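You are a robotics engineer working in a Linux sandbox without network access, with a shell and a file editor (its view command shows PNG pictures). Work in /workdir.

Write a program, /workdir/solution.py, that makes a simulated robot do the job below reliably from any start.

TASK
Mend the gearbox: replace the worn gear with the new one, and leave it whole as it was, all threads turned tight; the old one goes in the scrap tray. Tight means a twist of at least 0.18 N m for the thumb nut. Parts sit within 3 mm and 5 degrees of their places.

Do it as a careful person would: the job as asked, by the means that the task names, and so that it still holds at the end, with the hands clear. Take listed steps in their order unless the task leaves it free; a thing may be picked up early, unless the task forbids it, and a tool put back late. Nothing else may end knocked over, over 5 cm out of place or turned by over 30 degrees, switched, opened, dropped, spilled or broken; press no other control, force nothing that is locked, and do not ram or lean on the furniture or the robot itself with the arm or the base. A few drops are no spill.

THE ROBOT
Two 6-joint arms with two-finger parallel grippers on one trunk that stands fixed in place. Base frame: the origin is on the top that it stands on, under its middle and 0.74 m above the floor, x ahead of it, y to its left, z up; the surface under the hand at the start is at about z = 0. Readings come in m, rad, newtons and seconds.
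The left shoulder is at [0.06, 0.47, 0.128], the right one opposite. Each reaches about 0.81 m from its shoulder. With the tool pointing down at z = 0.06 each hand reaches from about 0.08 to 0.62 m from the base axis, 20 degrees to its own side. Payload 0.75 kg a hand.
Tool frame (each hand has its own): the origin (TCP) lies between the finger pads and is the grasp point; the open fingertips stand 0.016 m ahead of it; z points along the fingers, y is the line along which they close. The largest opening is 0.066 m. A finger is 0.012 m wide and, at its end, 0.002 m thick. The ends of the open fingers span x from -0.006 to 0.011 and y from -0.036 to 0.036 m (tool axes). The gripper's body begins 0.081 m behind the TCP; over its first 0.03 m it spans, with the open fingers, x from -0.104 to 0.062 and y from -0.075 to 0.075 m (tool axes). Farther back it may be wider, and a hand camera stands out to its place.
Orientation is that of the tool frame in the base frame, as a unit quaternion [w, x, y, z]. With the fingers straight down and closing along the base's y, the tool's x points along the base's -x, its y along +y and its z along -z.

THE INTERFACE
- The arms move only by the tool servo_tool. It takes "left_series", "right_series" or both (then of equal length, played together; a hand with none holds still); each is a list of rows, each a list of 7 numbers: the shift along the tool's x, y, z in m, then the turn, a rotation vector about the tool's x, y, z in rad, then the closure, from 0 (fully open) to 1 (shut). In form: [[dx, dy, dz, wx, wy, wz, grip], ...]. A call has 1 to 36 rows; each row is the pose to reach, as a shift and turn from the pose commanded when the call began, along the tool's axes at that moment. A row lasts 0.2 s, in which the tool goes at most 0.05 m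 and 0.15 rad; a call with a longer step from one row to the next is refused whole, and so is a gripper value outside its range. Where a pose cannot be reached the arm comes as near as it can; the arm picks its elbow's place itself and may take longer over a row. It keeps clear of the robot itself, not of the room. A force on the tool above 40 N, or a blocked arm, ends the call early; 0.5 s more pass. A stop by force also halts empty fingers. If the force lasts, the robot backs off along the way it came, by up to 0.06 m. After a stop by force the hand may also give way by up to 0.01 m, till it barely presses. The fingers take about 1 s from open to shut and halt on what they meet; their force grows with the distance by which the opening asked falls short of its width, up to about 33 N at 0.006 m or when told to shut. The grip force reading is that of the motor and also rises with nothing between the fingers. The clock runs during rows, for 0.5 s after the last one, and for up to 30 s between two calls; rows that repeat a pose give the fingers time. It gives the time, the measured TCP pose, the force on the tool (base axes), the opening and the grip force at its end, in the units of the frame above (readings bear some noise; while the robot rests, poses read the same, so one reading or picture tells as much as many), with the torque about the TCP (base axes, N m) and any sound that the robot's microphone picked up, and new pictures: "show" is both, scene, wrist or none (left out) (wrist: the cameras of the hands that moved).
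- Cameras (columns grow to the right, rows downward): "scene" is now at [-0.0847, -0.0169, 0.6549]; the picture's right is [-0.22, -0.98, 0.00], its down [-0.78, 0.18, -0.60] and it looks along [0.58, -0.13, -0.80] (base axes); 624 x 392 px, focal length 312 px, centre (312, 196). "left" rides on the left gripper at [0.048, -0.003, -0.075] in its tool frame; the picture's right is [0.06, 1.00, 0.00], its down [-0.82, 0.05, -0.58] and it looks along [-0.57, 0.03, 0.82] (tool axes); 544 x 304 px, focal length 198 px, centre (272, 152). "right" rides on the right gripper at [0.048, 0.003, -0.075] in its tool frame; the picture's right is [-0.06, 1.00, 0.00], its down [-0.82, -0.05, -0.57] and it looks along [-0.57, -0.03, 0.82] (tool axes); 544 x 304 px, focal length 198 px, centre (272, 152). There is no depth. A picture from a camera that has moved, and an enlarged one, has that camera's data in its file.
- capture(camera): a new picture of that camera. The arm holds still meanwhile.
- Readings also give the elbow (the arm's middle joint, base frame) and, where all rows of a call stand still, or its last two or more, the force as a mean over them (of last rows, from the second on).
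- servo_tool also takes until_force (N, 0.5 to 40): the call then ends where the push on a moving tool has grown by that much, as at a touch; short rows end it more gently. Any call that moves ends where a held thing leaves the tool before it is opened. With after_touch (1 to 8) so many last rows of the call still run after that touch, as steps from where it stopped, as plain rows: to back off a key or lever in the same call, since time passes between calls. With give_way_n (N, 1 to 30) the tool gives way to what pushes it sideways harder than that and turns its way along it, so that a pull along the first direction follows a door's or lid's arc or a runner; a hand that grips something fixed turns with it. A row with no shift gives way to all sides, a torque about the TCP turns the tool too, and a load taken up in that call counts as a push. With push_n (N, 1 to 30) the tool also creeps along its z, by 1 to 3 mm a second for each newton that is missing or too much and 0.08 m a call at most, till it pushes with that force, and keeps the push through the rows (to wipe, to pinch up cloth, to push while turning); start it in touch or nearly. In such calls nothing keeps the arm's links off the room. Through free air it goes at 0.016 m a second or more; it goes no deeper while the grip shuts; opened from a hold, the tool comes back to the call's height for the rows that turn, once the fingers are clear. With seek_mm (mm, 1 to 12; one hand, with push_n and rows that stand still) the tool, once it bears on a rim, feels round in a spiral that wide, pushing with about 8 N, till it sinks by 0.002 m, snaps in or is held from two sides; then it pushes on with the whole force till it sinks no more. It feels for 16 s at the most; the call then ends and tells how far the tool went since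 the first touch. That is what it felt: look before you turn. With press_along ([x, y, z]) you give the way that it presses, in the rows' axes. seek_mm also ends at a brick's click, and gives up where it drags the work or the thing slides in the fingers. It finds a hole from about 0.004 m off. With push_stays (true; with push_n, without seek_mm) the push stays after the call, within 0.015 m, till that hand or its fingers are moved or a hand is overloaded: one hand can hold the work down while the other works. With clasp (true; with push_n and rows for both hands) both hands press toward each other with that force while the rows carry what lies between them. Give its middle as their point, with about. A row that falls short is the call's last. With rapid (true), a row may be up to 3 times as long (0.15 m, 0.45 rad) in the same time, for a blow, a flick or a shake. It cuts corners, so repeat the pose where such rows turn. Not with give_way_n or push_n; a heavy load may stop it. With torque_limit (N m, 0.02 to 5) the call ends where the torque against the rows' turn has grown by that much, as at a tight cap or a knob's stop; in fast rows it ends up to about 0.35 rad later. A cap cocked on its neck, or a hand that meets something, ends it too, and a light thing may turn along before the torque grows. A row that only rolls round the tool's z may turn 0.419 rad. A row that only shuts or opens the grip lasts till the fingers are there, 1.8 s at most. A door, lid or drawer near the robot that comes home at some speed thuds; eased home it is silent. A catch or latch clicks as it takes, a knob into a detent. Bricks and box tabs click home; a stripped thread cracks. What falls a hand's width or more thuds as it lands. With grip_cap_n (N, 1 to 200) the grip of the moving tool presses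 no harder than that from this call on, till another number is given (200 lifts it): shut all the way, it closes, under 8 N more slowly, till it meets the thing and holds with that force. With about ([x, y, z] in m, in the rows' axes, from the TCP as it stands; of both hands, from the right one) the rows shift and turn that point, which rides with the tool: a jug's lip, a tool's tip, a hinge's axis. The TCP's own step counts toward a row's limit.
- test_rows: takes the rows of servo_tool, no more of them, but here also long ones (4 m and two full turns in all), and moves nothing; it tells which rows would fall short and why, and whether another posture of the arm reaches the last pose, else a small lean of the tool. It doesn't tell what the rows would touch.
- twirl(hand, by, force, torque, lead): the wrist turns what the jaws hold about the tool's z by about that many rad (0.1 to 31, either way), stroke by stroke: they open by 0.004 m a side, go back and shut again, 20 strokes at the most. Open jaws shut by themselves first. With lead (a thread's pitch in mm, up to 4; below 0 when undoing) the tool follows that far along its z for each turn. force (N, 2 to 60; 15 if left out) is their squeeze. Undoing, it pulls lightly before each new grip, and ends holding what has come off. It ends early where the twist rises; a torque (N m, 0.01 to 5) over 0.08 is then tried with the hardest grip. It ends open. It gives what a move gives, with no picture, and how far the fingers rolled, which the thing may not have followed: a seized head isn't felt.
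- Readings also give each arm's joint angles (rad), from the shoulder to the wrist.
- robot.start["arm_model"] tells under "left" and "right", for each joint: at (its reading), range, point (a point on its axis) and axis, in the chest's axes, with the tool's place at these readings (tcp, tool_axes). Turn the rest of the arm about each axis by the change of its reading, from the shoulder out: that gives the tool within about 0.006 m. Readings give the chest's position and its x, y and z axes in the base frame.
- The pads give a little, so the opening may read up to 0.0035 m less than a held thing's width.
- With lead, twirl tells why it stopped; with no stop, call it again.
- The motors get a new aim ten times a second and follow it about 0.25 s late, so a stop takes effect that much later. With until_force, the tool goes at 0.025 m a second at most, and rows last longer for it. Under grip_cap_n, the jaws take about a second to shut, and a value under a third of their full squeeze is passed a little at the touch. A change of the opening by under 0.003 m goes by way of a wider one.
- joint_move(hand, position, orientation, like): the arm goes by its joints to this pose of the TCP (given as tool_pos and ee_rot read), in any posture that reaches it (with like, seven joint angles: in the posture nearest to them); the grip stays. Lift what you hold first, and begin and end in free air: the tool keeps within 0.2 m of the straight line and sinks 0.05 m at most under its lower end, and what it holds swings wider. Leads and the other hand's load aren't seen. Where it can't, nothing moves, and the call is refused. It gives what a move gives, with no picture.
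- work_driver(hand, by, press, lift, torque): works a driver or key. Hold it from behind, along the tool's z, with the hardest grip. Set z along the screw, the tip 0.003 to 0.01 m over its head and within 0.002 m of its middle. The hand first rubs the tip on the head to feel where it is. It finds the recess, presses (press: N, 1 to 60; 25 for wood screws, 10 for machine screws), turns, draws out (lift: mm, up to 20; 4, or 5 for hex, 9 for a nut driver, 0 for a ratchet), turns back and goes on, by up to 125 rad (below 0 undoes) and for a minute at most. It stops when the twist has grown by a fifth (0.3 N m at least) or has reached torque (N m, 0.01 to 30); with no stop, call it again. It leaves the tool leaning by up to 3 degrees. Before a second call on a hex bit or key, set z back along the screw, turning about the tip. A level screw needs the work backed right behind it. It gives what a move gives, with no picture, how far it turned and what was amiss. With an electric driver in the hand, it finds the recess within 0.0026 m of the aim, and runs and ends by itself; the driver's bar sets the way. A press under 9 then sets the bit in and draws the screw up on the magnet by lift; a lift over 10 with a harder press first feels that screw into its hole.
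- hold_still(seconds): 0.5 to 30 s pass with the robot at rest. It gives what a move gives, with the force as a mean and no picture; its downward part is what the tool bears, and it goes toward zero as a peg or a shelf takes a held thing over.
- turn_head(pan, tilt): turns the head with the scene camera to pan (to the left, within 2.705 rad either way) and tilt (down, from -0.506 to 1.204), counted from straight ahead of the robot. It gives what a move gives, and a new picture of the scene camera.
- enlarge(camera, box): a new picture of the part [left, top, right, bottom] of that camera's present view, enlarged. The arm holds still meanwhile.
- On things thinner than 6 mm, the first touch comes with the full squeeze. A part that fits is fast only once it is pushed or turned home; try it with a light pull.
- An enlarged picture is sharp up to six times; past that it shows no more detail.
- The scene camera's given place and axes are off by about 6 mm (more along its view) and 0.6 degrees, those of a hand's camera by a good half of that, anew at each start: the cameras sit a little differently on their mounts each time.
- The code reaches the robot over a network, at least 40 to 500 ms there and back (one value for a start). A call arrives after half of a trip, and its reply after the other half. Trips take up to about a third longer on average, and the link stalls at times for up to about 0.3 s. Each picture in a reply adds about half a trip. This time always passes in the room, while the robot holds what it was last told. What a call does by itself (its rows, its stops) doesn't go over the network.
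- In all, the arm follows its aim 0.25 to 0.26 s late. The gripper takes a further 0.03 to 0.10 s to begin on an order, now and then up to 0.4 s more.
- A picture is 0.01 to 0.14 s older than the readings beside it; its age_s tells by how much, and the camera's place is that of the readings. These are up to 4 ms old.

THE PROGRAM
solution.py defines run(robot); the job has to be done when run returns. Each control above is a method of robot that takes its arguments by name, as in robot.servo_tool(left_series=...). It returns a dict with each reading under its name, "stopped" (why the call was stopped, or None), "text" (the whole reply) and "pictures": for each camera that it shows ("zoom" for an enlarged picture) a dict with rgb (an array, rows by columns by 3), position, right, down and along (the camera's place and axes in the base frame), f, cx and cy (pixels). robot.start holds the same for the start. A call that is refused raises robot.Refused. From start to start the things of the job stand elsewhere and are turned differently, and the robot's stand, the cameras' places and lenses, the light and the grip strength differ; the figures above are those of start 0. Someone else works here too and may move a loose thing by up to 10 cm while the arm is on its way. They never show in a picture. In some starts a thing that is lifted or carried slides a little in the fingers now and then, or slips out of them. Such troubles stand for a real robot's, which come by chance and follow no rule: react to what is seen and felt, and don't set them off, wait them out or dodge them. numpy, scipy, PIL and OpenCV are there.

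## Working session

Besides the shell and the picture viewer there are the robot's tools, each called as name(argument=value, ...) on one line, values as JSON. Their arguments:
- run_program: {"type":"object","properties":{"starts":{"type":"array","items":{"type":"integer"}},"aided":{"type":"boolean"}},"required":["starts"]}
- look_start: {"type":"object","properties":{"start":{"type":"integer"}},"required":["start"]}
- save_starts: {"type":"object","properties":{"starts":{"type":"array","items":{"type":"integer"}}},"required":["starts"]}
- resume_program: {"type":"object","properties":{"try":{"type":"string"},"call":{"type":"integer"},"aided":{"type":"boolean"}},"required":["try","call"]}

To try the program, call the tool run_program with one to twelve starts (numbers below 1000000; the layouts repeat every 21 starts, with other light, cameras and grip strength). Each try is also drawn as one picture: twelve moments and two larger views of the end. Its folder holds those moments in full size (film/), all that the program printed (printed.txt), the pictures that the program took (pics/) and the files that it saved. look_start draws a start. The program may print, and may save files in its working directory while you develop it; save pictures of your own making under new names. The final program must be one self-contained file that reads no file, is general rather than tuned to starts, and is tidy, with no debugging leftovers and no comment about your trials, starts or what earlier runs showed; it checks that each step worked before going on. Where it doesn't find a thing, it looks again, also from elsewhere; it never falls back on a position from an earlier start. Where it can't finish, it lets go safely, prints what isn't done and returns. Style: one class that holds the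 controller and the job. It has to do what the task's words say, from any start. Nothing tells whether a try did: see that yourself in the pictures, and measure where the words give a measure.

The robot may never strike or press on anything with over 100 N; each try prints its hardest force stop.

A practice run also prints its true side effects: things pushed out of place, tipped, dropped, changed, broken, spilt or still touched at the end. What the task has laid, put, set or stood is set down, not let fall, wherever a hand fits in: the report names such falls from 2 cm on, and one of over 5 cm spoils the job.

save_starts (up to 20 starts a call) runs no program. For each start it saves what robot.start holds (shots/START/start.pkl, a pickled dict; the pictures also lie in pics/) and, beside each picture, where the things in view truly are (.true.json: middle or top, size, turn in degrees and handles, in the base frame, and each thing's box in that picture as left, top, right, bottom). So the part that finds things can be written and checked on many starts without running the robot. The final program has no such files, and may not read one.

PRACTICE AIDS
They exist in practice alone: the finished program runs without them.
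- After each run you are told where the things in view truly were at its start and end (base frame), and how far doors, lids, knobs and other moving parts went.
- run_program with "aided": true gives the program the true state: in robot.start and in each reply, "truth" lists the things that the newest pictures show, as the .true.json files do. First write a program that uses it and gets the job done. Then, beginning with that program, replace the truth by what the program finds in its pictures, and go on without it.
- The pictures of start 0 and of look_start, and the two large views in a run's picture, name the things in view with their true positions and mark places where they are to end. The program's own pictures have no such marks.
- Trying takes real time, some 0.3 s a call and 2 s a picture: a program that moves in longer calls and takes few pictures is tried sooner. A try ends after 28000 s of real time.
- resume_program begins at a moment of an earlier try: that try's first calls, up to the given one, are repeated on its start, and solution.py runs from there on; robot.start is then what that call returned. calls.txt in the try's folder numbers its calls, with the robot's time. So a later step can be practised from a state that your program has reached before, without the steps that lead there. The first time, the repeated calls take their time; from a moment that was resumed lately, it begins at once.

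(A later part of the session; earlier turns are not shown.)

run_program(starts=[0], aided=true)

```text
start 0: the program crashed; ended at 1 s after 1 calls; force stops 0; side effects: none; picture: runs/003_start0/film.png
truly, at the start (base frame, m): gear middle [0.204, 0.034, 0.013], turned -172.0 degrees; gear cover middle [0.389, 0.049, 0.035], turned 135.0 degrees; thumb nut middle [0.389, 0.049, 0.066], turned 135.0 degrees; scrap tray top [0.541, -0.136, 0.004], turned 118.0 degrees; paper cup middle [0.279, -0.039, 0.056], turned 120.0 degrees; leaflet middle [0.202, -0.226, 0.133], turned 136.0 degrees; drive housing middle [0.418, 0.02, 0.036], turned 135.0 degrees; scrap tray middle [0.541, -0.136, 0.014], turned 118.0 degrees
truly, at the end (base frame, m): gear middle [0.204, 0.034, 0.013], turned -172.0 degrees; gear cover middle [0.389, 0.049, 0.035], turned 135.0 degrees; thumb nut middle [0.389, 0.049, 0.066], turned 135.0 degrees; scrap tray top [0.541, -0.136, 0.004], turned 118.0 degrees; paper cup middle [0.279, -0.039, 0.056], turned 120.0 degrees; leaflet middle [0.202, -0.226, 0.133], turned 136.0 degrees; drive housing middle [0.418, 0.02, 0.036], turned 135.0 degrees; scrap tray middle [0.541, -0.136, 0.014], turned 118.0 degrees
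time_s: 1.3
left_tool_pos: [0.3246, 0.1378, 0.2199]
left_ee_rot: [-0.007, 0.003, 1.0, 0.008]
left_ft_force: [-0.4, -0.1, 0.5]
left_torque: [0.04, 0.01, 0.01]
left_finger_gap: 0.0659
left_grip_force: 0.1
left_joint angles: [0.897, 0.239, 0.0, 1.285, 0.002, 1.639, 0.892]
left_elbow: [0.1427, 0.3692, 0.4052]
right_tool_pos: [0.3374, -0.0953, 0.2186]
right_ee_rot: [-0.006, 0.001, 1.0, -0.008]
right_ft_force: [2.0, 1.6, 0.8]
right_torque: [-0.02, 0.02, 0.01]
right_finger_gap: 0.066
right_grip_force: 0.0
right_joint angles: [0.932, 0.405, 0.0, 1.04, 0.002, 1.719, 0.934]
right_elbow: [0.1643, -0.3341, 0.3787]
chest position: [-0.0, 0.0001, 0.1277]
chest axes: [[1.0, 0.0, 0.0], [0.0, 1.0, 0.0], [0.0, 0.0, 1.0]]
head pan, tilt: [-0.501, 1.002]
{'name': 'gear', 'centre': [0.204, 0.034, 0.013], 'size': [0.047, 0.047, 0.026], 'yaw': -172.0, 'tilt': 0, 'foot_top_z': [0.0, 0.026]}
{'name': 'gear cover', 'centre': [0.389, 0.049, 0.035], 'size': [0.128, 0.058, 0.046], 'yaw': 135.0, 'tilt': 0, 'foot_top_z': [0.012, 0.058]}
{'name': 'thumb nut', 'centre': [0.389, 0.049, 0.066], 'size': [0.026, 0.026, 0.016], 'yaw': 135.0, 'tilt': 0, 'foot_top_z': [0.058, 0.074]}
{'name': 'scrap tray', 'top': [0.541, -0.136, 0.004], 'size': [0.104, 0.084], 'yaw': 118.0}
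{'name': 'paper cup', 'centre': [0.279, -0.039, 0.056], 'size': [0.09, 0.088, 0.112], 'yaw': 120.0, 'tilt': 0, 'foot_top_z': [0.0, 0.112]}
{'name': 'leaflet', 'centre': [0.202, -0.226, 0.133], 'size': [0.42, 0.193, 0.265], 'yaw': 136.0, 'tilt': 0, 'foot_top_z': [0.0, 0.265]}
{'name': 'drive housing', 'centre': [0.418, 0.02, 0.036], 'size': [0.227, 0.072, 0.071], 'yaw': 135.0, 'tilt': 0, 'foot_top_z': [0.0, 0.071]}
{'name': 'scrap tray', 'centre': [0.541, -0.136, 0.014], 'size': [0.11, 0.09, 0.028], 'yaw': 118.0, 'tilt': 0, 'foot_top_z': [0.0, 0.028]}
Traceback (most recent call last):
  File "solution.py", line 13, in run
    b=T['leaflet']['box']
      ~~~~~~~~~~~~^^^^^^^
KeyError: 'box'
```

```bash
cd /workdir; cat > solution.py <<'E'
import numpy as np
def proj(p,P):
    d=np.array(P)-p['position']
    z=d@p['along']
    return p['cx']+p['f']*(d@p['right'])/z, p['cy']+p['f']*(d@p['down'])/z
def run(robot):
    r=robot.turn_head(pan=-0.5,tilt=1.0)
    p=r['pictures']['scene']
    T={t['name']:t for t in r['truth'] if 'centre' in t}
    u,v=proj(p,T['leaflet']['centre'])
    b=[int(u-110),int(v-130),int(u+110),int(v+130)]
    r=robot.enlarge(camera='scene',box=b)
    print(r['text']); z=r['pictures']['zoom']; print({k:(v if k!='rgb' else v.shape) for k,v in z.items()})
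    h=(b[3]-b[1])//3
    for i in range(3):
        robot.enlarge(camera='scene',box=[b[0]+20,b[1]+i*h-5,b[2]-20,b[1]+(i+1)*h+5])
    r=robot.turn_head(pan=0.2,tilt=1.0)
    p=r['pictures']['scene']
    T={t['name']:t for t in r['truth'] if 'centre' in t}
    for P,w in ((T['drive housing']['centre'],52),(T['gear']['centre'],30),([0.30,0.17,0.01],40)):
        u,v=proj(p,P)
        r=robot.enlarge(camera='scene',box=[int(u-w),int(v-w*.8),int(u+w),int(v+w*.8)])
        z=r['pictures']['zoom']; print({k:(v if k!='rgb' else v.shape) for k,v in z.items()})
E
```

```text
(no output)
```

run_program(starts=[0], aided=true)

```text
start 0: the program ran to its end; ended at 4 s after 9 calls; force stops 0; side effects: none; picture: runs/004_start0/film.png
truly, at the start (base frame, m): gear middle [0.204, 0.034, 0.013], turned -172.0 degrees; gear cover middle [0.389, 0.049, 0.035], turned 135.0 degrees; thumb nut middle [0.389, 0.049, 0.066], turned 135.0 degrees; scrap tray top [0.541, -0.136, 0.004], turned 118.0 degrees; paper cup middle [0.279, -0.039, 0.056], turned 120.0 degrees; leaflet middle [0.202, -0.226, 0.133], turned 136.0 degrees; drive housing middle [0.418, 0.02, 0.036], turned 135.0 degrees; scrap tray middle [0.541, -0.136, 0.014], turned 118.0 degrees
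truly, at the end (base frame, m): gear middle [0.204, 0.034, 0.013], turned -172.0 degrees; gear cover middle [0.389, 0.049, 0.035], turned 135.0 degrees; thumb nut middle [0.389, 0.049, 0.066], turned 135.0 degrees; scrap tray top [0.541, -0.136, 0.004], turned 118.0 degrees; paper cup middle [0.279, -0.039, 0.056], turned 120.0 degrees; leaflet middle [0.202, -0.226, 0.133], turned 136.0 degrees; drive housing middle [0.418, 0.02, 0.036], turned 135.0 degrees; scrap tray middle [0.541, -0.136, 0.014], turned 118.0 degrees
1.51 times; it has an f, cx and cy of its own
{'position': array([-0.0962, -0.035 ,  0.6498]), 'right': array([-0.4799, -0.8773,  0.    ]), 'down': array([-0.7386,  0.404 , -0.5397]), 'along': array([ 0.4735, -0.259 , -0.8418]), 'f': 470.9, 'cx': 293.9, 'cy': 211.1, 'age_s': 0.113, 'rgb': (392, 624, 3)}
{'position': array([-0.0887,  0.0143,  0.6498]), 'right': array([ 0.1973, -0.9804,  0.    ]), 'down': array([-0.8253, -0.1661, -0.5398]), 'along': array([ 0.5292,  0.1065, -0.8418]), 'f': 1475.0, 'cx': 137.3, 'cy': 363.7, 'age_s': 0.113, 'rgb': (392, 624, 3)}
{'position': array([-0.0887,  0.0143,  0.6498]), 'right': array([ 0.1973, -0.9803,  0.    ]), 'down': array([-0.8253, -0.1661, -0.5398]), 'along': array([ 0.5292,  0.1065, -0.8418]), 'f': 2550.5, 'cx': 173.2, 'cy': -163.3, 'age_s': 0.104, 'rgb': (392, 624, 3)}
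{'position': array([-0.0887,  0.0143,  0.6498]), 'right': array([ 0.1973, -0.9803,  0.    ]), 'down': array([-0.8253, -0.1661, -0.5398]), 'along': array([ 0.5292,  0.1065, -0.8418]), 'f': 1912.9, 'cx': 508.0, 'cy': 202.1, 'age_s': 0.104, 'rgb': (392, 624, 3)}
```

```bash
cd /workdir; ls runs/004_start0 runs/004_start0/pics; cat runs/004_start0/calls.txt; cat > /tmp/mont.py <<'E'
import sys,numpy as np
from PIL import Image
def mont(files,out,cols=2,rot=0,scale=1):
    ims=[Image.open(f).convert('RGB') for f in files]
    if rot: ims=[i.rotate(rot,expand=True) for i in ims]
    if scale!=1: ims=[i.resize((int(i.width*scale),int(i.height*scale)),Image.LANCZOS) for i in ims]
    w=max(i.width for i in ims);h=max(i.height for i in ims)
    rows=(len(ims)+cols-1)//cols
    M=Image.new('RGB',(w*cols,h*rows))
    for k,i in enumerate(ims): M.paste(i,((k%cols)*w,(k//cols)*h))
    M.save(out)
if __name__=='__main__':
    mont(sys.argv[5:],sys.argv[1],int(sys.argv[2]),int(sys.argv[3]),float(sys.argv[4]))
E
mkdir -p tools; cp /tmp/mont.py tools/; python3 tools/mont.py pics/a.png 2 0 1 $(ls runs/004_start0/pics/*zoom*.png | head -4);python3 tools/mont.py pics/b.png 2 0 1 $(ls runs/004_start0/pics/*zoom*.png | tail -3)
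```

```text
runs/004_start0:
calls.txt
film
film.png
pics
printed.txt
solution.py

runs/004_start0/pics:
000_left.json
000_left.png
000_right.json
000_right.png
000_scene.json
000_scene.png
001_scene.json
001_scene.png
002_zoom.json
002_zoom.png
003_zoom.json
003_zoom.png
004_zoom.json
004_zoom.png
005_zoom.json
005_zoom.png
006_scene.json
006_scene.png
007_zoom.json
007_zoom.png
008_zoom.json
008_zoom.png
009_zoom.json
009_zoom.png
1 1.3 s turn_head
2 1.4 s enlarge
3 1.5 s enlarge
4 1.6 s enlarge
5 1.7 s enlarge
6 3.2 s turn_head
7 3.4 s enlarge
8 3.4 s enlarge
9 3.5 s enlarge
```

View /workdir/pics/a.png

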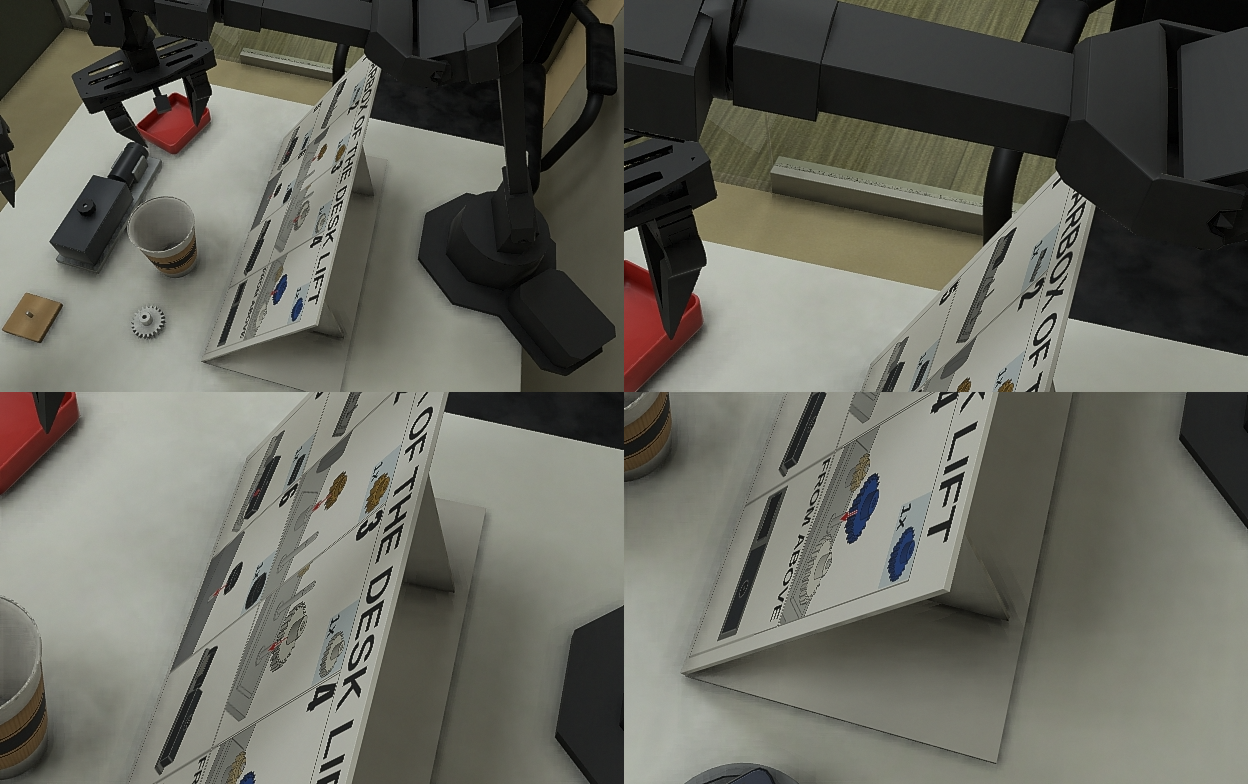

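View /workdir/pics/b.png

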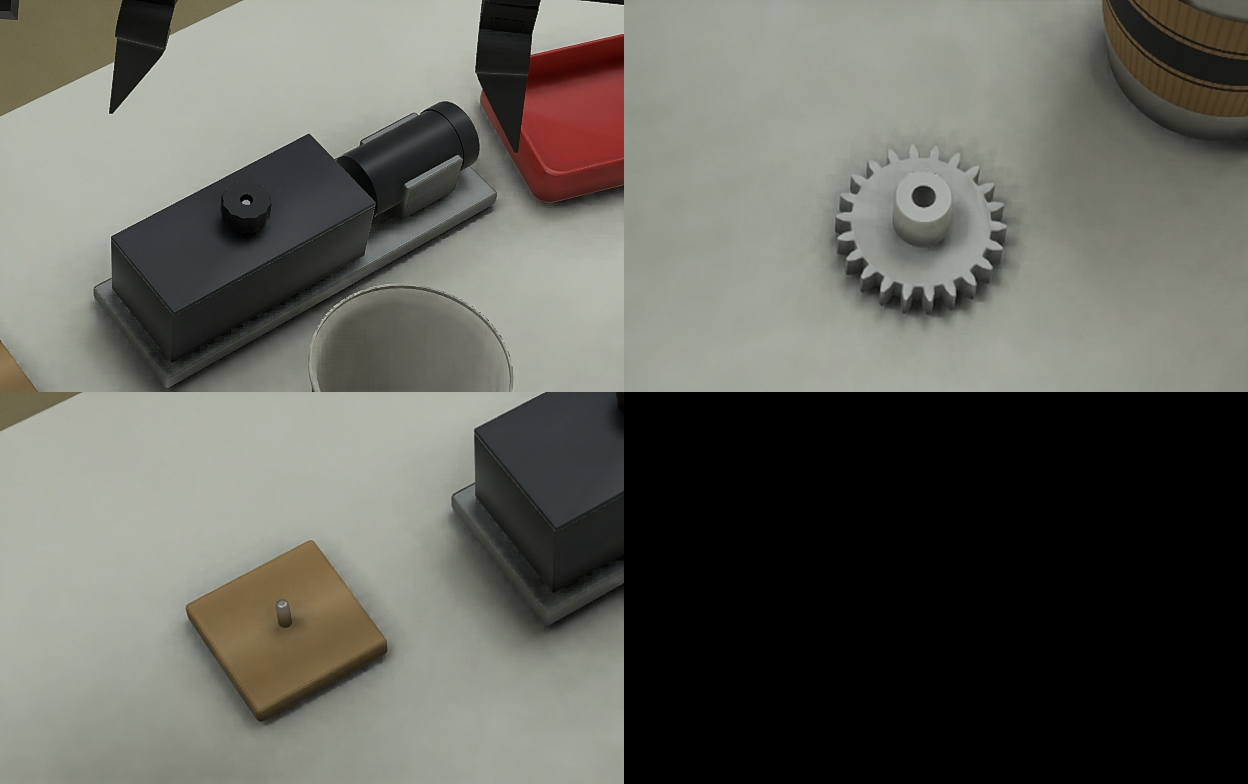

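```bash
cd /workdir; cat > solution.py <<'E'
import numpy as np, pickle
def proj(p,P):
    d=np.array(P)-p['position']
    z=d@p['along']
    return p['cx']+p['f']*(d@p['right'])/z, p['cy']+p['f']*(d@p['down'])/z
def run(robot):
    r=robot.turn_head(pan=-0.6,tilt=1.15)
    p=r['pictures']['scene']
    T={t['name']:t for t in r['truth'] if 'centre' in t}
    u,v=proj(p,T['leaflet']['centre'])
    for i in range(-2,3):
        for du in (-40,40):
            robot.enlarge(camera='scene',box=[int(u+du-55),int(v+i*55-35),int(u+du+55),int(v+i*55+35)])
E
```

```text
(no output)
```

run_program(starts=[8], aided=true)

```text
start 8: the program ran to its end; ended at 2 s after 11 calls; force stops 0; side effects: none; picture: runs/005_start8/film.png
truly, at the start (base frame, m): gear middle [0.14, 0.229, 0.013], turned 21.0 degrees; gear cover middle [0.318, 0.049, 0.035], turned 135.0 degrees; thumb nut middle [0.318, 0.049, 0.066], turned 135.0 degrees; scrap tray top [0.489, -0.131, 0.004], turned 157.0 degrees; paper cup middle [0.209, -0.039, 0.056], turned 120.0 degrees; drive housing middle [0.348, 0.02, 0.036], turned 135.0 degrees; leaflet middle [0.126, -0.269, 0.133], turned 143.0 degrees; scrap tray middle [0.489, -0.131, 0.014], turned 157.0 degrees
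truly, at the end (base frame, m): gear middle [0.14, 0.229, 0.013], turned 21.0 degrees; gear cover middle [0.318, 0.049, 0.035], turned 135.0 degrees; thumb nut middle [0.318, 0.049, 0.066], turned 135.0 degrees; scrap tray top [0.489, -0.131, 0.004], turned 157.0 degrees; paper cup middle [0.209, -0.039, 0.056], turned 120.0 degrees; drive housing middle [0.348, 0.02, 0.036], turned 135.0 degrees; leaflet middle [0.126, -0.269, 0.133], turned 143.0 degrees; scrap tray middle [0.489, -0.131, 0.014], turned 157.0 degrees
```

```bash
cd /workdir; cat > tools/lib.py <<'E'
import json,numpy as np,cv2
from PIL import Image
def load(f):
    p=json.load(open(f.replace('.png','.json')))
    for k in ('position','right','down','along'): p[k]=np.array(p[k])
    p['rgb']=np.array(Image.open(f).convert('RGB'))
    return p
def proj(p,P):
    d=np.asarray(P,float)-p['position']
    z=d@p['along']
    return np.stack([p['cx']+p['f']*(d@p['right'])/z, p['cy']+p['f']*(d@p['down'])/z],-1)
def ray(p,uv):
    uv=np.asarray(uv,float)
    return p['along']+((uv[...,0:1]-p['cx'])*p['right']+(uv[...,1:2]-p['cy'])*p['down'])/p['f']
def onz(p,uv,z):
    d=ray(p,uv); return p['position']+d*((z-p['position'][2])/d[...,2:3])
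E
python3 - <<'E'
import sys; sys.path.insert(0,'tools')
from lib import *
import glob
yaw=np.radians(143); a=np.array([np.cos(yaw),np.sin(yaw),0]); n=np.array([np.sin(yaw),-np.cos(yaw),0])
c=np.array([0.126,-0.269,0])
bot=c+n*0.0965; top=c-n*0.06+np.array([0,0,0.265])
up=(top-bot)/np.linalg.norm(top-bot)
W,H=1500,1100; s=0.00031
X,Y=np.meshgrid((np.arange(W)-W/2)*s,(H-np.arange(H))*s-0.01)
P=bot+X[...,None]*a+Y[...,None]*up
out=np.zeros((H,W,3),np.uint8)
for f in ['runs/005_start8/pics/001_scene.png']+sorted(glob.glob('runs/005_start8/pics/*zoom.png')):
    p=load(f); uv=proj(p,P).astype(np.float32)
    im=cv2.remap(p['rgb'],uv[...,0],uv[...,1],cv2.INTER_CUBIC)
    m=(uv[...,0]>2)&(uv[...,0]<621)&(uv[...,1]>2)&(uv[...,1]<389)
    out[m]=im[m]
Image.fromarray(np.clip(out*1.5,0,255).astype(np.uint8)).save('pics/leaf.png')
E
```

```text
(no output)
```

View /workdir/pics/leaf.png

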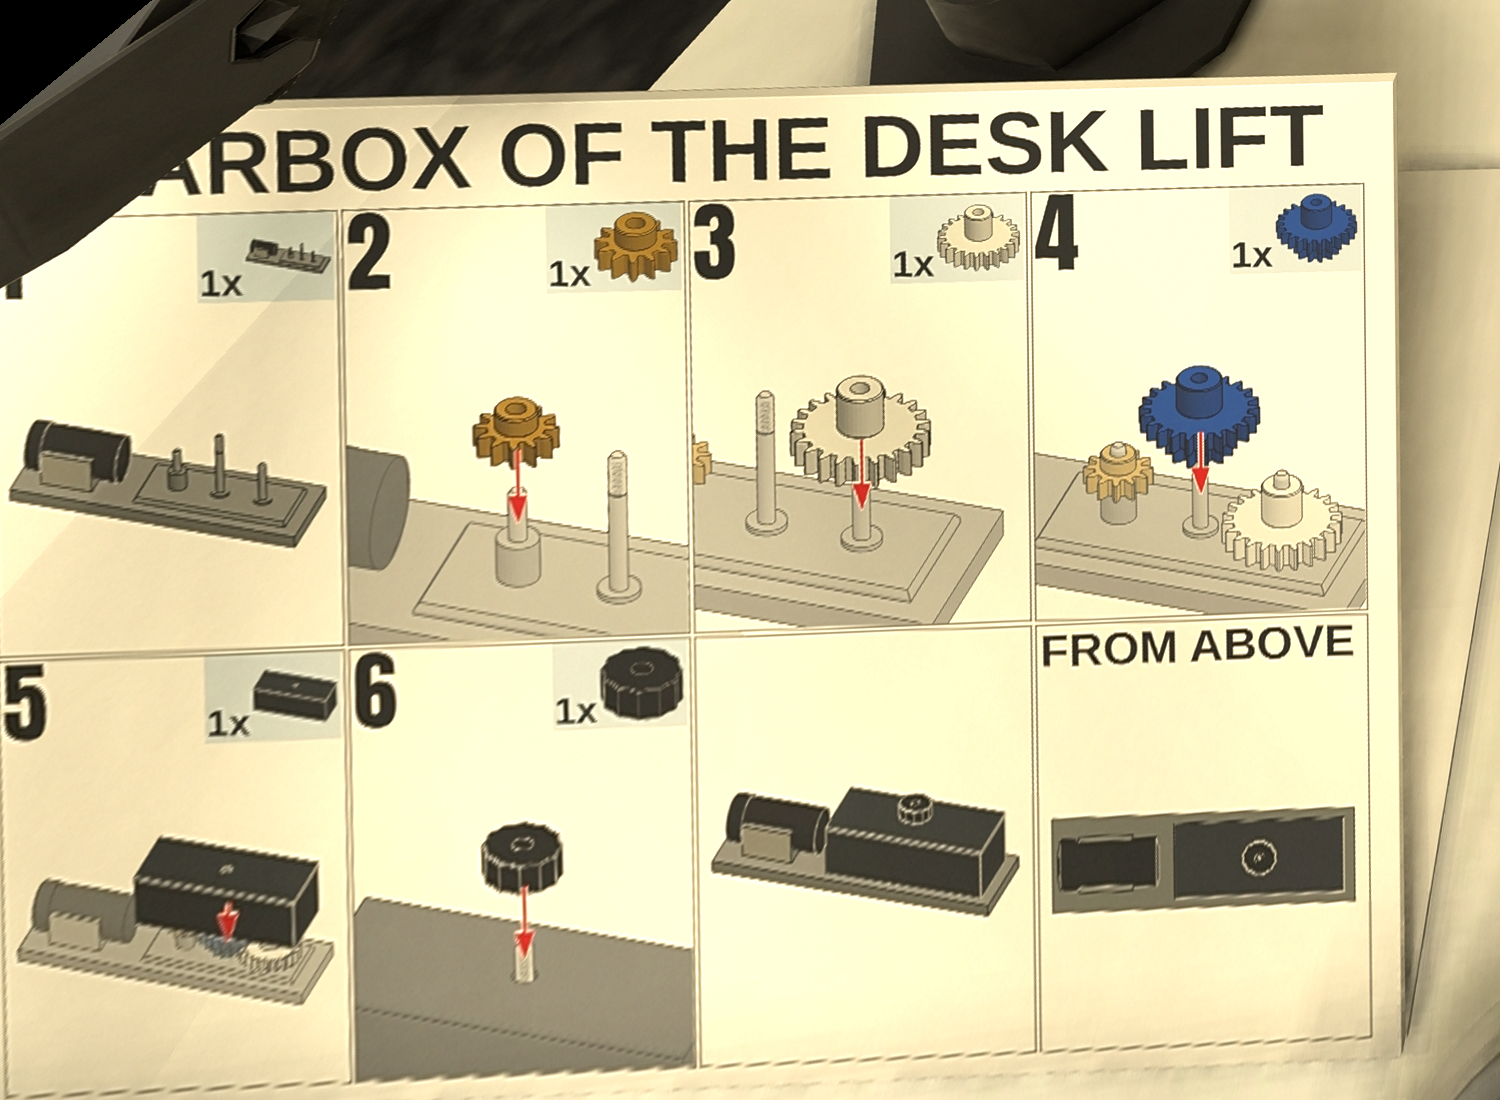

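```bash
cd /workdir; cat > tools/base.py <<'E'
import numpy as np, pickle, cv2
from scipy.spatial.transform import Rotation as Rot
np.set_printoptions(precision=4,suppress=True,linewidth=200)
def proj(p,P):
    d=np.asarray(P,float)-p['position']
    z=d@p['along']
    return np.stack([p['cx']+p['f']*(d@p['right'])/z, p['cy']+p['f']*(d@p['down'])/z],-1)
def down(yaw):
    x=np.array([np.cos(yaw),np.sin(yaw),0]); z=np.array([0,0,-1.]); return np.stack([x,np.cross(z,x),z],1)
class B:
    def __init__(s,robot):
        s.robot=robot; s.r=robot.start; s.grip={'left':0.,'right':0.}; s.log=[]
    def pose(s,h):
        q=s.r[h+'_ee_rot']; return np.array(s.r[h+'_tool_pos']),Rot.from_quat([q[1],q[2],q[3],q[0]]).as_matrix()
    def call(s,name,**k):
        r=getattr(s.robot,name)(**k)
        if 'left_tool_pos' in r: s.r=r
        s.log.append((name,k,r)); return r
    def rel(s,h,dp,dw=(0,0,0),step=0.025,astep=0.1,hold=1,**k):
        _,R=s.pose(h); dp=R.T@np.array(dp,float); dw=R.T@np.array(dw,float)
        n=int(max(1,np.ceil(np.linalg.norm(dp)/step),np.ceil(np.linalg.norm(dw)/astep)))
        rows=[[*(dp*i/n),*(dw*i/n),s.grip[h]] for i in range(1,n+1)]
        rows+= [rows[-1]]*hold
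        return s.call('servo_tool',**{h+'_series':[[float(x) for x in r] for r in rows]},**k)
    def go(s,h,P,R,it=2,**k):
        for i in range(it):
            p,Q=s.pose(h)
            r=s.rel(h,np.array(P)-p,Rot.from_matrix(R@Q.T).as_rotvec(),**k)
            p,Q=s.pose(h)
            print(h,'err mm',np.round((p-P)*1e3,1),'deg',np.round(np.degrees(Rot.from_matrix(Q@R.T).as_rotvec()),2),'F',r[h+'_ft_force'],r['stopped'])
        return r
    def setgrip(s,h,g,**k):
        s.grip[h]=g; return s.rel(h,[0,0,0],**k)
    def zoom(s,cam,p,P,w):
        u,v=proj(p,P); H,W=p['rgb'].shape[:2]; hh=w*H/W
        u=np.clip(u,w,W-w); v=np.clip(v,hh,H-hh)
        return s.call('enlarge',camera=cam,box=[int(u-w),int(v-hh),int(u+w),int(v+hh)])['pictures']['zoom']
    def save(s): pickle.dump(s.log,open('log.pkl','wb'))
E
cat tools/base.py > solution.py; cat >> solution.py <<'E'
def run(robot):
    b=B(robot)
    T={t['name']:t for t in robot.start['truth'] if 'centre' in t}
    n=np.array(T['thumb nut']['centre'])
    p,R=b.pose('right')
    b.go('right',[0.40,-0.25,0.30],R,it=1)
    R=down(np.radians(135)); ax=R[:,0]
    for z in (0.17,0.12,0.10):
        b.go('left',[n[0],n[1],z]+ax*(z-0.066)*0.3,R,it=4)
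        p=b.call('capture',camera='left')['pictures']['left']
        b.zoom('left',p,n,136)
    b.zoom('left',p,n,50)
    ps=b.call('capture',camera='scene')['pictures']['scene']
    b.zoom('scene',ps,n+[0,0,0.02],70)
    for g in (0.5,1.0):
        r=b.setgrip('left',g); print(r['text'])
        p=b.call('capture',camera='left')['pictures']['left']
    b.zoom('left',p,b.pose('left')[0],68)
    b.save()
E
```

```text
(no output)
```

run_program(starts=[0], aided=true)

```text
start 0: the program ran to its end; ended at 20 s after 27 calls; force stops 0; side effects: none; picture: runs/006_start0/film.png
truly, at the start (base frame, m): gear middle [0.204, 0.034, 0.013], turned -172.0 degrees; gear cover middle [0.389, 0.049, 0.035], turned 135.0 degrees; thumb nut middle [0.389, 0.049, 0.066], turned 135.0 degrees; scrap tray top [0.541, -0.136, 0.004], turned 118.0 degrees; paper cup middle [0.279, -0.039, 0.056], turned 120.0 degrees; leaflet middle [0.202, -0.226, 0.133], turned 136.0 degrees; drive housing middle [0.418, 0.02, 0.036], turned 135.0 degrees; scrap tray middle [0.541, -0.136, 0.014], turned 118.0 degrees
truly, at the end (base frame, m): gear middle [0.204, 0.034, 0.013], turned -172.0 degrees; gear cover middle [0.389, 0.049, 0.035], turned 135.0 degrees; thumb nut middle [0.389, 0.049, 0.066], turned 135.0 degrees; scrap tray top [0.541, -0.136, 0.004], turned 118.0 degrees; drive housing middle [0.418, 0.02, 0.036], turned 135.0 degrees; paper cup middle [0.279, -0.039, 0.056], turned 120.0 degrees; scrap tray middle [0.541, -0.136, 0.014], turned 118.0 degrees; leaflet middle [0.202, -0.226, 0.133], turned 136.0 degrees
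   0.12 -0.28] F [-2.6, 1.8, -0.3] None
left err mm [-1.1 -1.2  0.8] deg [ 0.19  0.17 -0.28] F [-1.6, 2.7, -0.9] None
left err mm [ 2.4 -1.8  5.2] deg [-1.03 -0.69  0.08] F [-0.7, 0.3, 0.6] None
left err mm [ 0.3  0.8 -3.7] deg [0.43 0.44 0.08] F [-2.3, 0.9, 0.5] None
left err mm [ 1.   0.2 -4. ] deg [0.24 0.27 0.08] F [0.9, -0.8, 0.2] None
left err mm [ 1.   0.6 -3.9] deg [0.39 0.34 0.08] F [1.2, -1.3, 0.2] None
left err mm [ 0.7 -0.2 10.9] deg [-0.92 -0.73  0.08] F [0.2, 0.5, 0.7] None
left err mm [-0.3  1.3 -2.7] deg [ 0.26  0.02 -0.03] F [-1.9, 2.1, -0.1] None
left err mm [-0.6  1.4 -2.8] deg [ 0.34  0.23 -0.03] F [-2.2, 2.1, -0.4] None
left err mm [ 0.9 -0.2  1. ] deg [ 0.15  0.06 -0.03] F [-3.3, 3.3, 0.0] None
time_s: 18.1
left_tool_pos: [0.3834, 0.0546, 0.1009]
left_ee_rot: [0.002, 0.383, 0.924, -0.001]
left_ft_force: [-0.3, 0.5, 0.0]
left_mean force: [-0.62, 1.27, -0.2]
left_torque: [-0.02, 0.0, -0.01]
left_finger_gap: 0.0329
left_grip_force: 0.1
left_joint angles: [0.909, 0.644, 0.0, 1.033, -0.002, 1.463, 0.124]
left_elbow: [0.1991, 0.2902, 0.3318]
right_tool_pos: [0.4003, -0.2508, 0.2957]
right_ee_rot: [-0.014, 0.002, 1.0, -0.007]
right_ft_force: [1.8, 0.4, 0.3]
right_mean force: [0.39, 0.41, -0.23]
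right_torque: [-0.01, -0.03, -0.07]
right_finger_gap: 0.066
right_grip_force: 0.1
right_joint angles: [0.571, 0.222, 0.0, 1.052, 0.005, 1.899, 0.574]
right_elbow: [0.1642, -0.4013, 0.4087]
left joints allow a turn about the tool's z of: [3.142, -2.793]
chest position: [-0.0, 0.0001, 0.1277]
chest axes: [[1.0, 0.0, 0.0], [0.0, 1.0, 0.0], [0.0, 0.0, 1.0]]
head pan, tilt: [-0.22, 0.934]
time_s: 19.6
left_tool_pos: [0.3834, 0.0543, 0.1008]
left_ee_rot: [0.002, 0.383, 0.924, -0.001]
left_ft_force: [-0.1, -0.5, 0.4]
left_mean force: [0.38, 0.0, 0.23]
left_torque: [0.01, -0.01, 0.01]
left_finger_gap: 0.0
left_grip_force: 25.6
left_joint angles: [0.909, 0.644, 0.0, 1.033, 0.0, 1.461, 0.124]
left_elbow: [0.1991, 0.2902, 0.3318]
right_tool_pos: [0.4003, -0.2508, 0.2959]
right_ee_rot: [-0.014, 0.002, 1.0, -0.006]
right_ft_force: [-0.5, 0.5, -0.1]
right_mean force: [0.53, 0.67, -0.23]
right_torque: [0.0, -0.05, -0.02]
right_finger_gap: 0.066
right_grip_force: 0.0
right_joint angles: [0.571, 0.222, 0.0, 1.052, 0.005, 1.899, 0.574]
right_elbow: [0.1642, -0.4013, 0.4087]
left joints allow a turn about the tool's z of: [3.142, -2.793]
chest position: [-0.0, 0.0001, 0.1277]
chest axes: [[1.0, 0.0, 0.0], [0.0, 1.0, 0.0], [0.0, 0.0, 1.0]]
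head pan, tilt: [-0.22, 0.934]
```

```bash
cd /workdir; head -12 runs/006_start0/printed.txt; ls runs/006_start0 runs/006_start0/pics | grep -v json | tr '\n' ' '; python3 tools/mont.py pics/a.png 3 0 1 $(ls runs/006_start0/pics/*.png | tail -n +4)
```

```text
right err mm [ 0.  -0.2 -7.8] deg [ 0.    1.26 -0.13] F [1.1, 0.5, -1.2] None
left err mm [0.6 2.8 0.8] deg [-0.06  0.15  0.48] F [-1.4, 3.0, -1.4] None
left err mm [-0.3 -1.   0.1] deg [ 0.12 -0.3  -0.13] F [-2.6, 3.4, -1.3] None
left err mm [-1.9 -1.3 -0.5] deg [ 0.3   0.12 -0.28] F [-2.6, 1.8, -0.3] None
left err mm [-1.1 -1.2  0.8] deg [ 0.19  0.17 -0.28] F [-1.6, 2.7, -0.9] None
left err mm [ 2.4 -1.8  5.2] deg [-1.03 -0.69  0.08] F [-0.7, 0.3, 0.6] None
left err mm [ 0.3  0.8 -3.7] deg [0.43 0.44 0.08] F [-2.3, 0.9, 0.5] None
left err mm [ 1.   0.2 -4. ] deg [0.24 0.27 0.08] F [0.9, -0.8, 0.2] None
left err mm [ 1.   0.6 -3.9] deg [0.39 0.34 0.08] F [1.2, -1.3, 0.2] None
left err mm [ 0.7 -0.2 10.9] deg [-0.92 -0.73  0.08] F [0.2, 0.5, 0.7] None
left err mm [-0.3  1.3 -2.7] deg [ 0.26  0.02 -0.03] F [-1.9, 2.1, -0.1] None
left err mm [-0.6  1.4 -2.8] deg [ 0.34  0.23 -0.03] F [-2.2, 2.1, -0.4] None
runs/006_start0: calls.txt film film.png log.pkl pics printed.txt solution.py  runs/006_start0/pics: 000_left.png 000_right.png 000_scene.png 007_left.png 008_zoom.png 014_left.png 015_zoom.png 021_left.png 022_zoom.png 023_zoom.png 024_scene.png 025_zoom.png 027_left.png 029_left.png 030_zoom.png 
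```

View /workdir/pics/a.png

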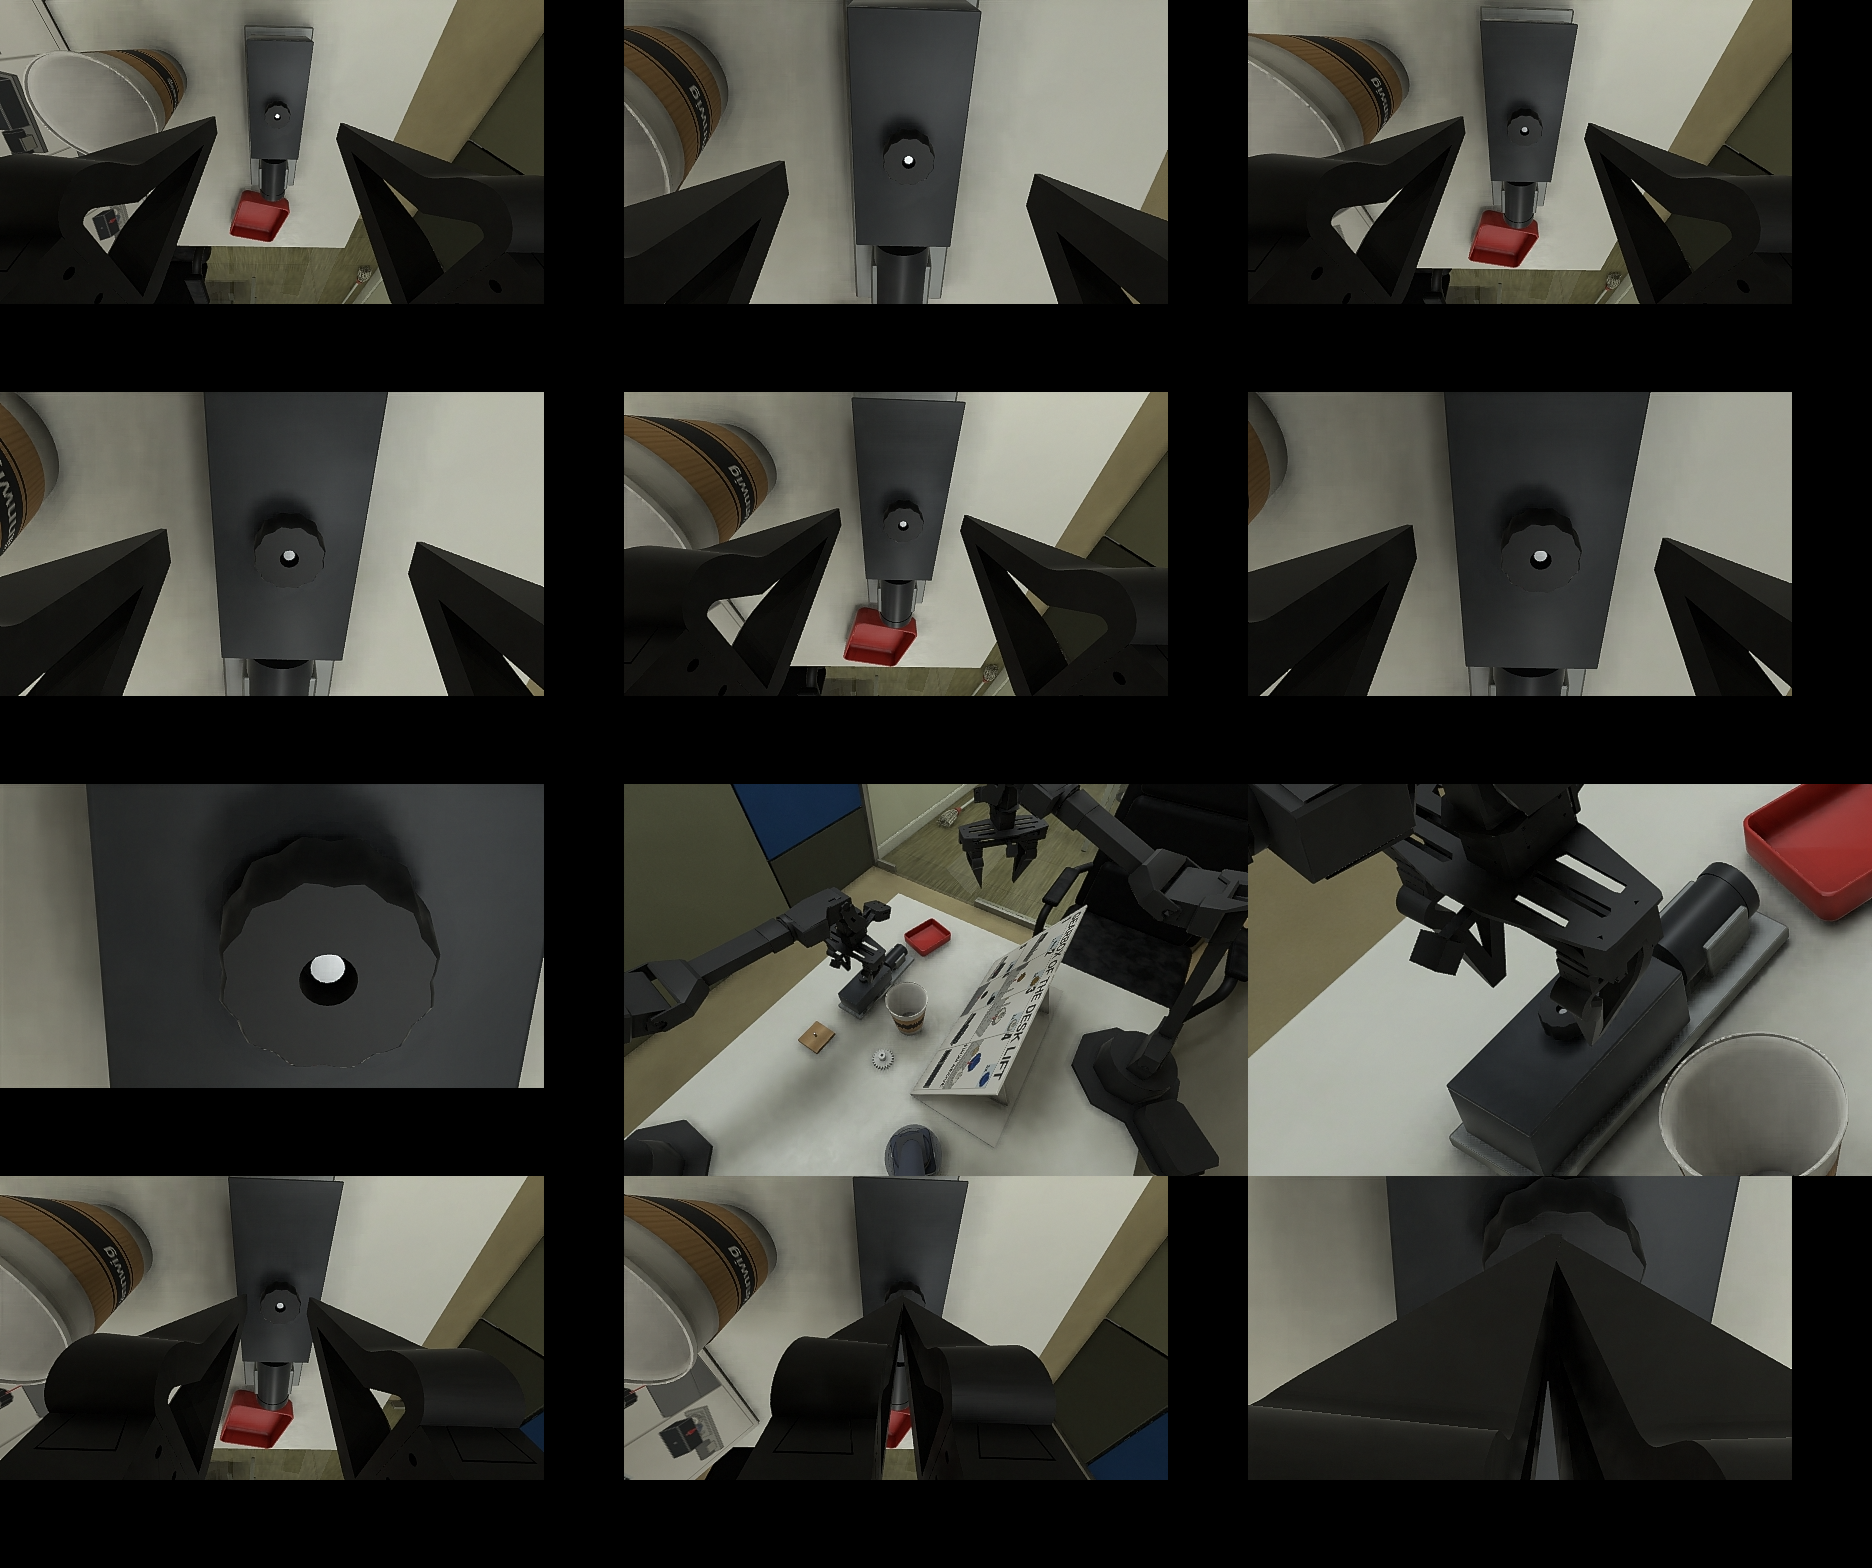

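```bash
cd /workdir; cat tools/base.py > solution.py; cat >> solution.py <<'E'
def run(robot):
    b=B(robot)
    T={t['name']:t for t in robot.start['truth'] if 'centre' in t}
    n=np.array(T['thumb nut']['centre'])
    R=down(np.radians(135)); ax=R[:,0]
    b.go('left',[n[0],n[1],0.14],R,it=1)
    def step(d,w=(0,0,0)):
        b.call('servo_tool',left_series=[[*map(float,d),*map(float,w),0.0]])
    for a in (2,0,1):
        e=np.eye(3)[a]
        for sgn,k in ((1,8),(-1,16),(1,16),(-1,8)):
            for i in range(k): step(e*sgn*0.002)
    b.call('hold_still',seconds=3)
    b.call('hold_still',seconds=3)
    for a in (0,1,2):
        e=np.eye(3)[a]
        for sgn,k in ((1,4),(-1,8),(1,8),(-1,4)):
            for i in range(k): step([0,0,0],e*sgn*0.007)
    rng=np.random.default_rng(0)
    cur=np.zeros(3)
    for i in range(40):
        t=rng.uniform(-0.02,0.02,3); d=t-cur; cur=t
        k=int(rng.integers(2,7))
        b.call('servo_tool',left_series=[[*map(float,d*j/k),0.,0.,0.,0.0] for j in range(1,k+1)])
    b.save()
E
```

```text
(no output)
```

run_program(starts=[0], aided=true)

```text
start 0: the program ran to its end; ended at 233 s after 259 calls; force stops 0; side effects: none; picture: runs/007_start0/film.png
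truly, at the start (base frame, m): gear middle [0.204, 0.034, 0.013], turned -172.0 degrees; gear cover middle [0.389, 0.049, 0.035], turned 135.0 degrees; thumb nut middle [0.389, 0.049, 0.066], turned 135.0 degrees; scrap tray top [0.541, -0.136, 0.004], turned 118.0 degrees; paper cup middle [0.279, -0.039, 0.056], turned 120.0 degrees; leaflet middle [0.202, -0.226, 0.133], turned 136.0 degrees; drive housing middle [0.418, 0.02, 0.036], turned 135.0 degrees; scrap tray middle [0.541, -0.136, 0.014], turned 118.0 degrees
truly, at the end (base frame, m): gear middle [0.204, 0.034, 0.013], turned -172.0 degrees; gear cover middle [0.389, 0.049, 0.035], turned 135.0 degrees; thumb nut middle [0.389, 0.049, 0.066], turned 135.0 degrees; scrap tray top [0.541, -0.136, 0.004], turned 118.0 degrees; drive housing middle [0.418, 0.02, 0.036], turned 135.0 degrees; paper cup middle [0.279, -0.039, 0.056], turned 120.0 degrees; leaflet middle [0.202, -0.226, 0.133], turned 136.0 degrees; scrap tray middle [0.541, -0.136, 0.014], turned 118.0 degrees
left err mm [0.9 1.5 0.9] deg [0.04 0.11 0.59] F [-2.4, 2.8, -0.9] None
```

```bash
python3 -c "import matplotlib; print(matplotlib.__version__)"; python3 -c "import cv2,scipy,numpy;print(cv2.__version__,scipy.__version__,numpy.__version__)"
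```

```text
4.12.0 1.16.1 2.3.5Traceback (most recent call last):
  File "<string>", line 1, in <module>
    import matplotlib; print(matplotlib.__version__)
    ^^^^^^^^^^^^^^^^^
ModuleNotFoundError: No module named 'matplotlib'
```

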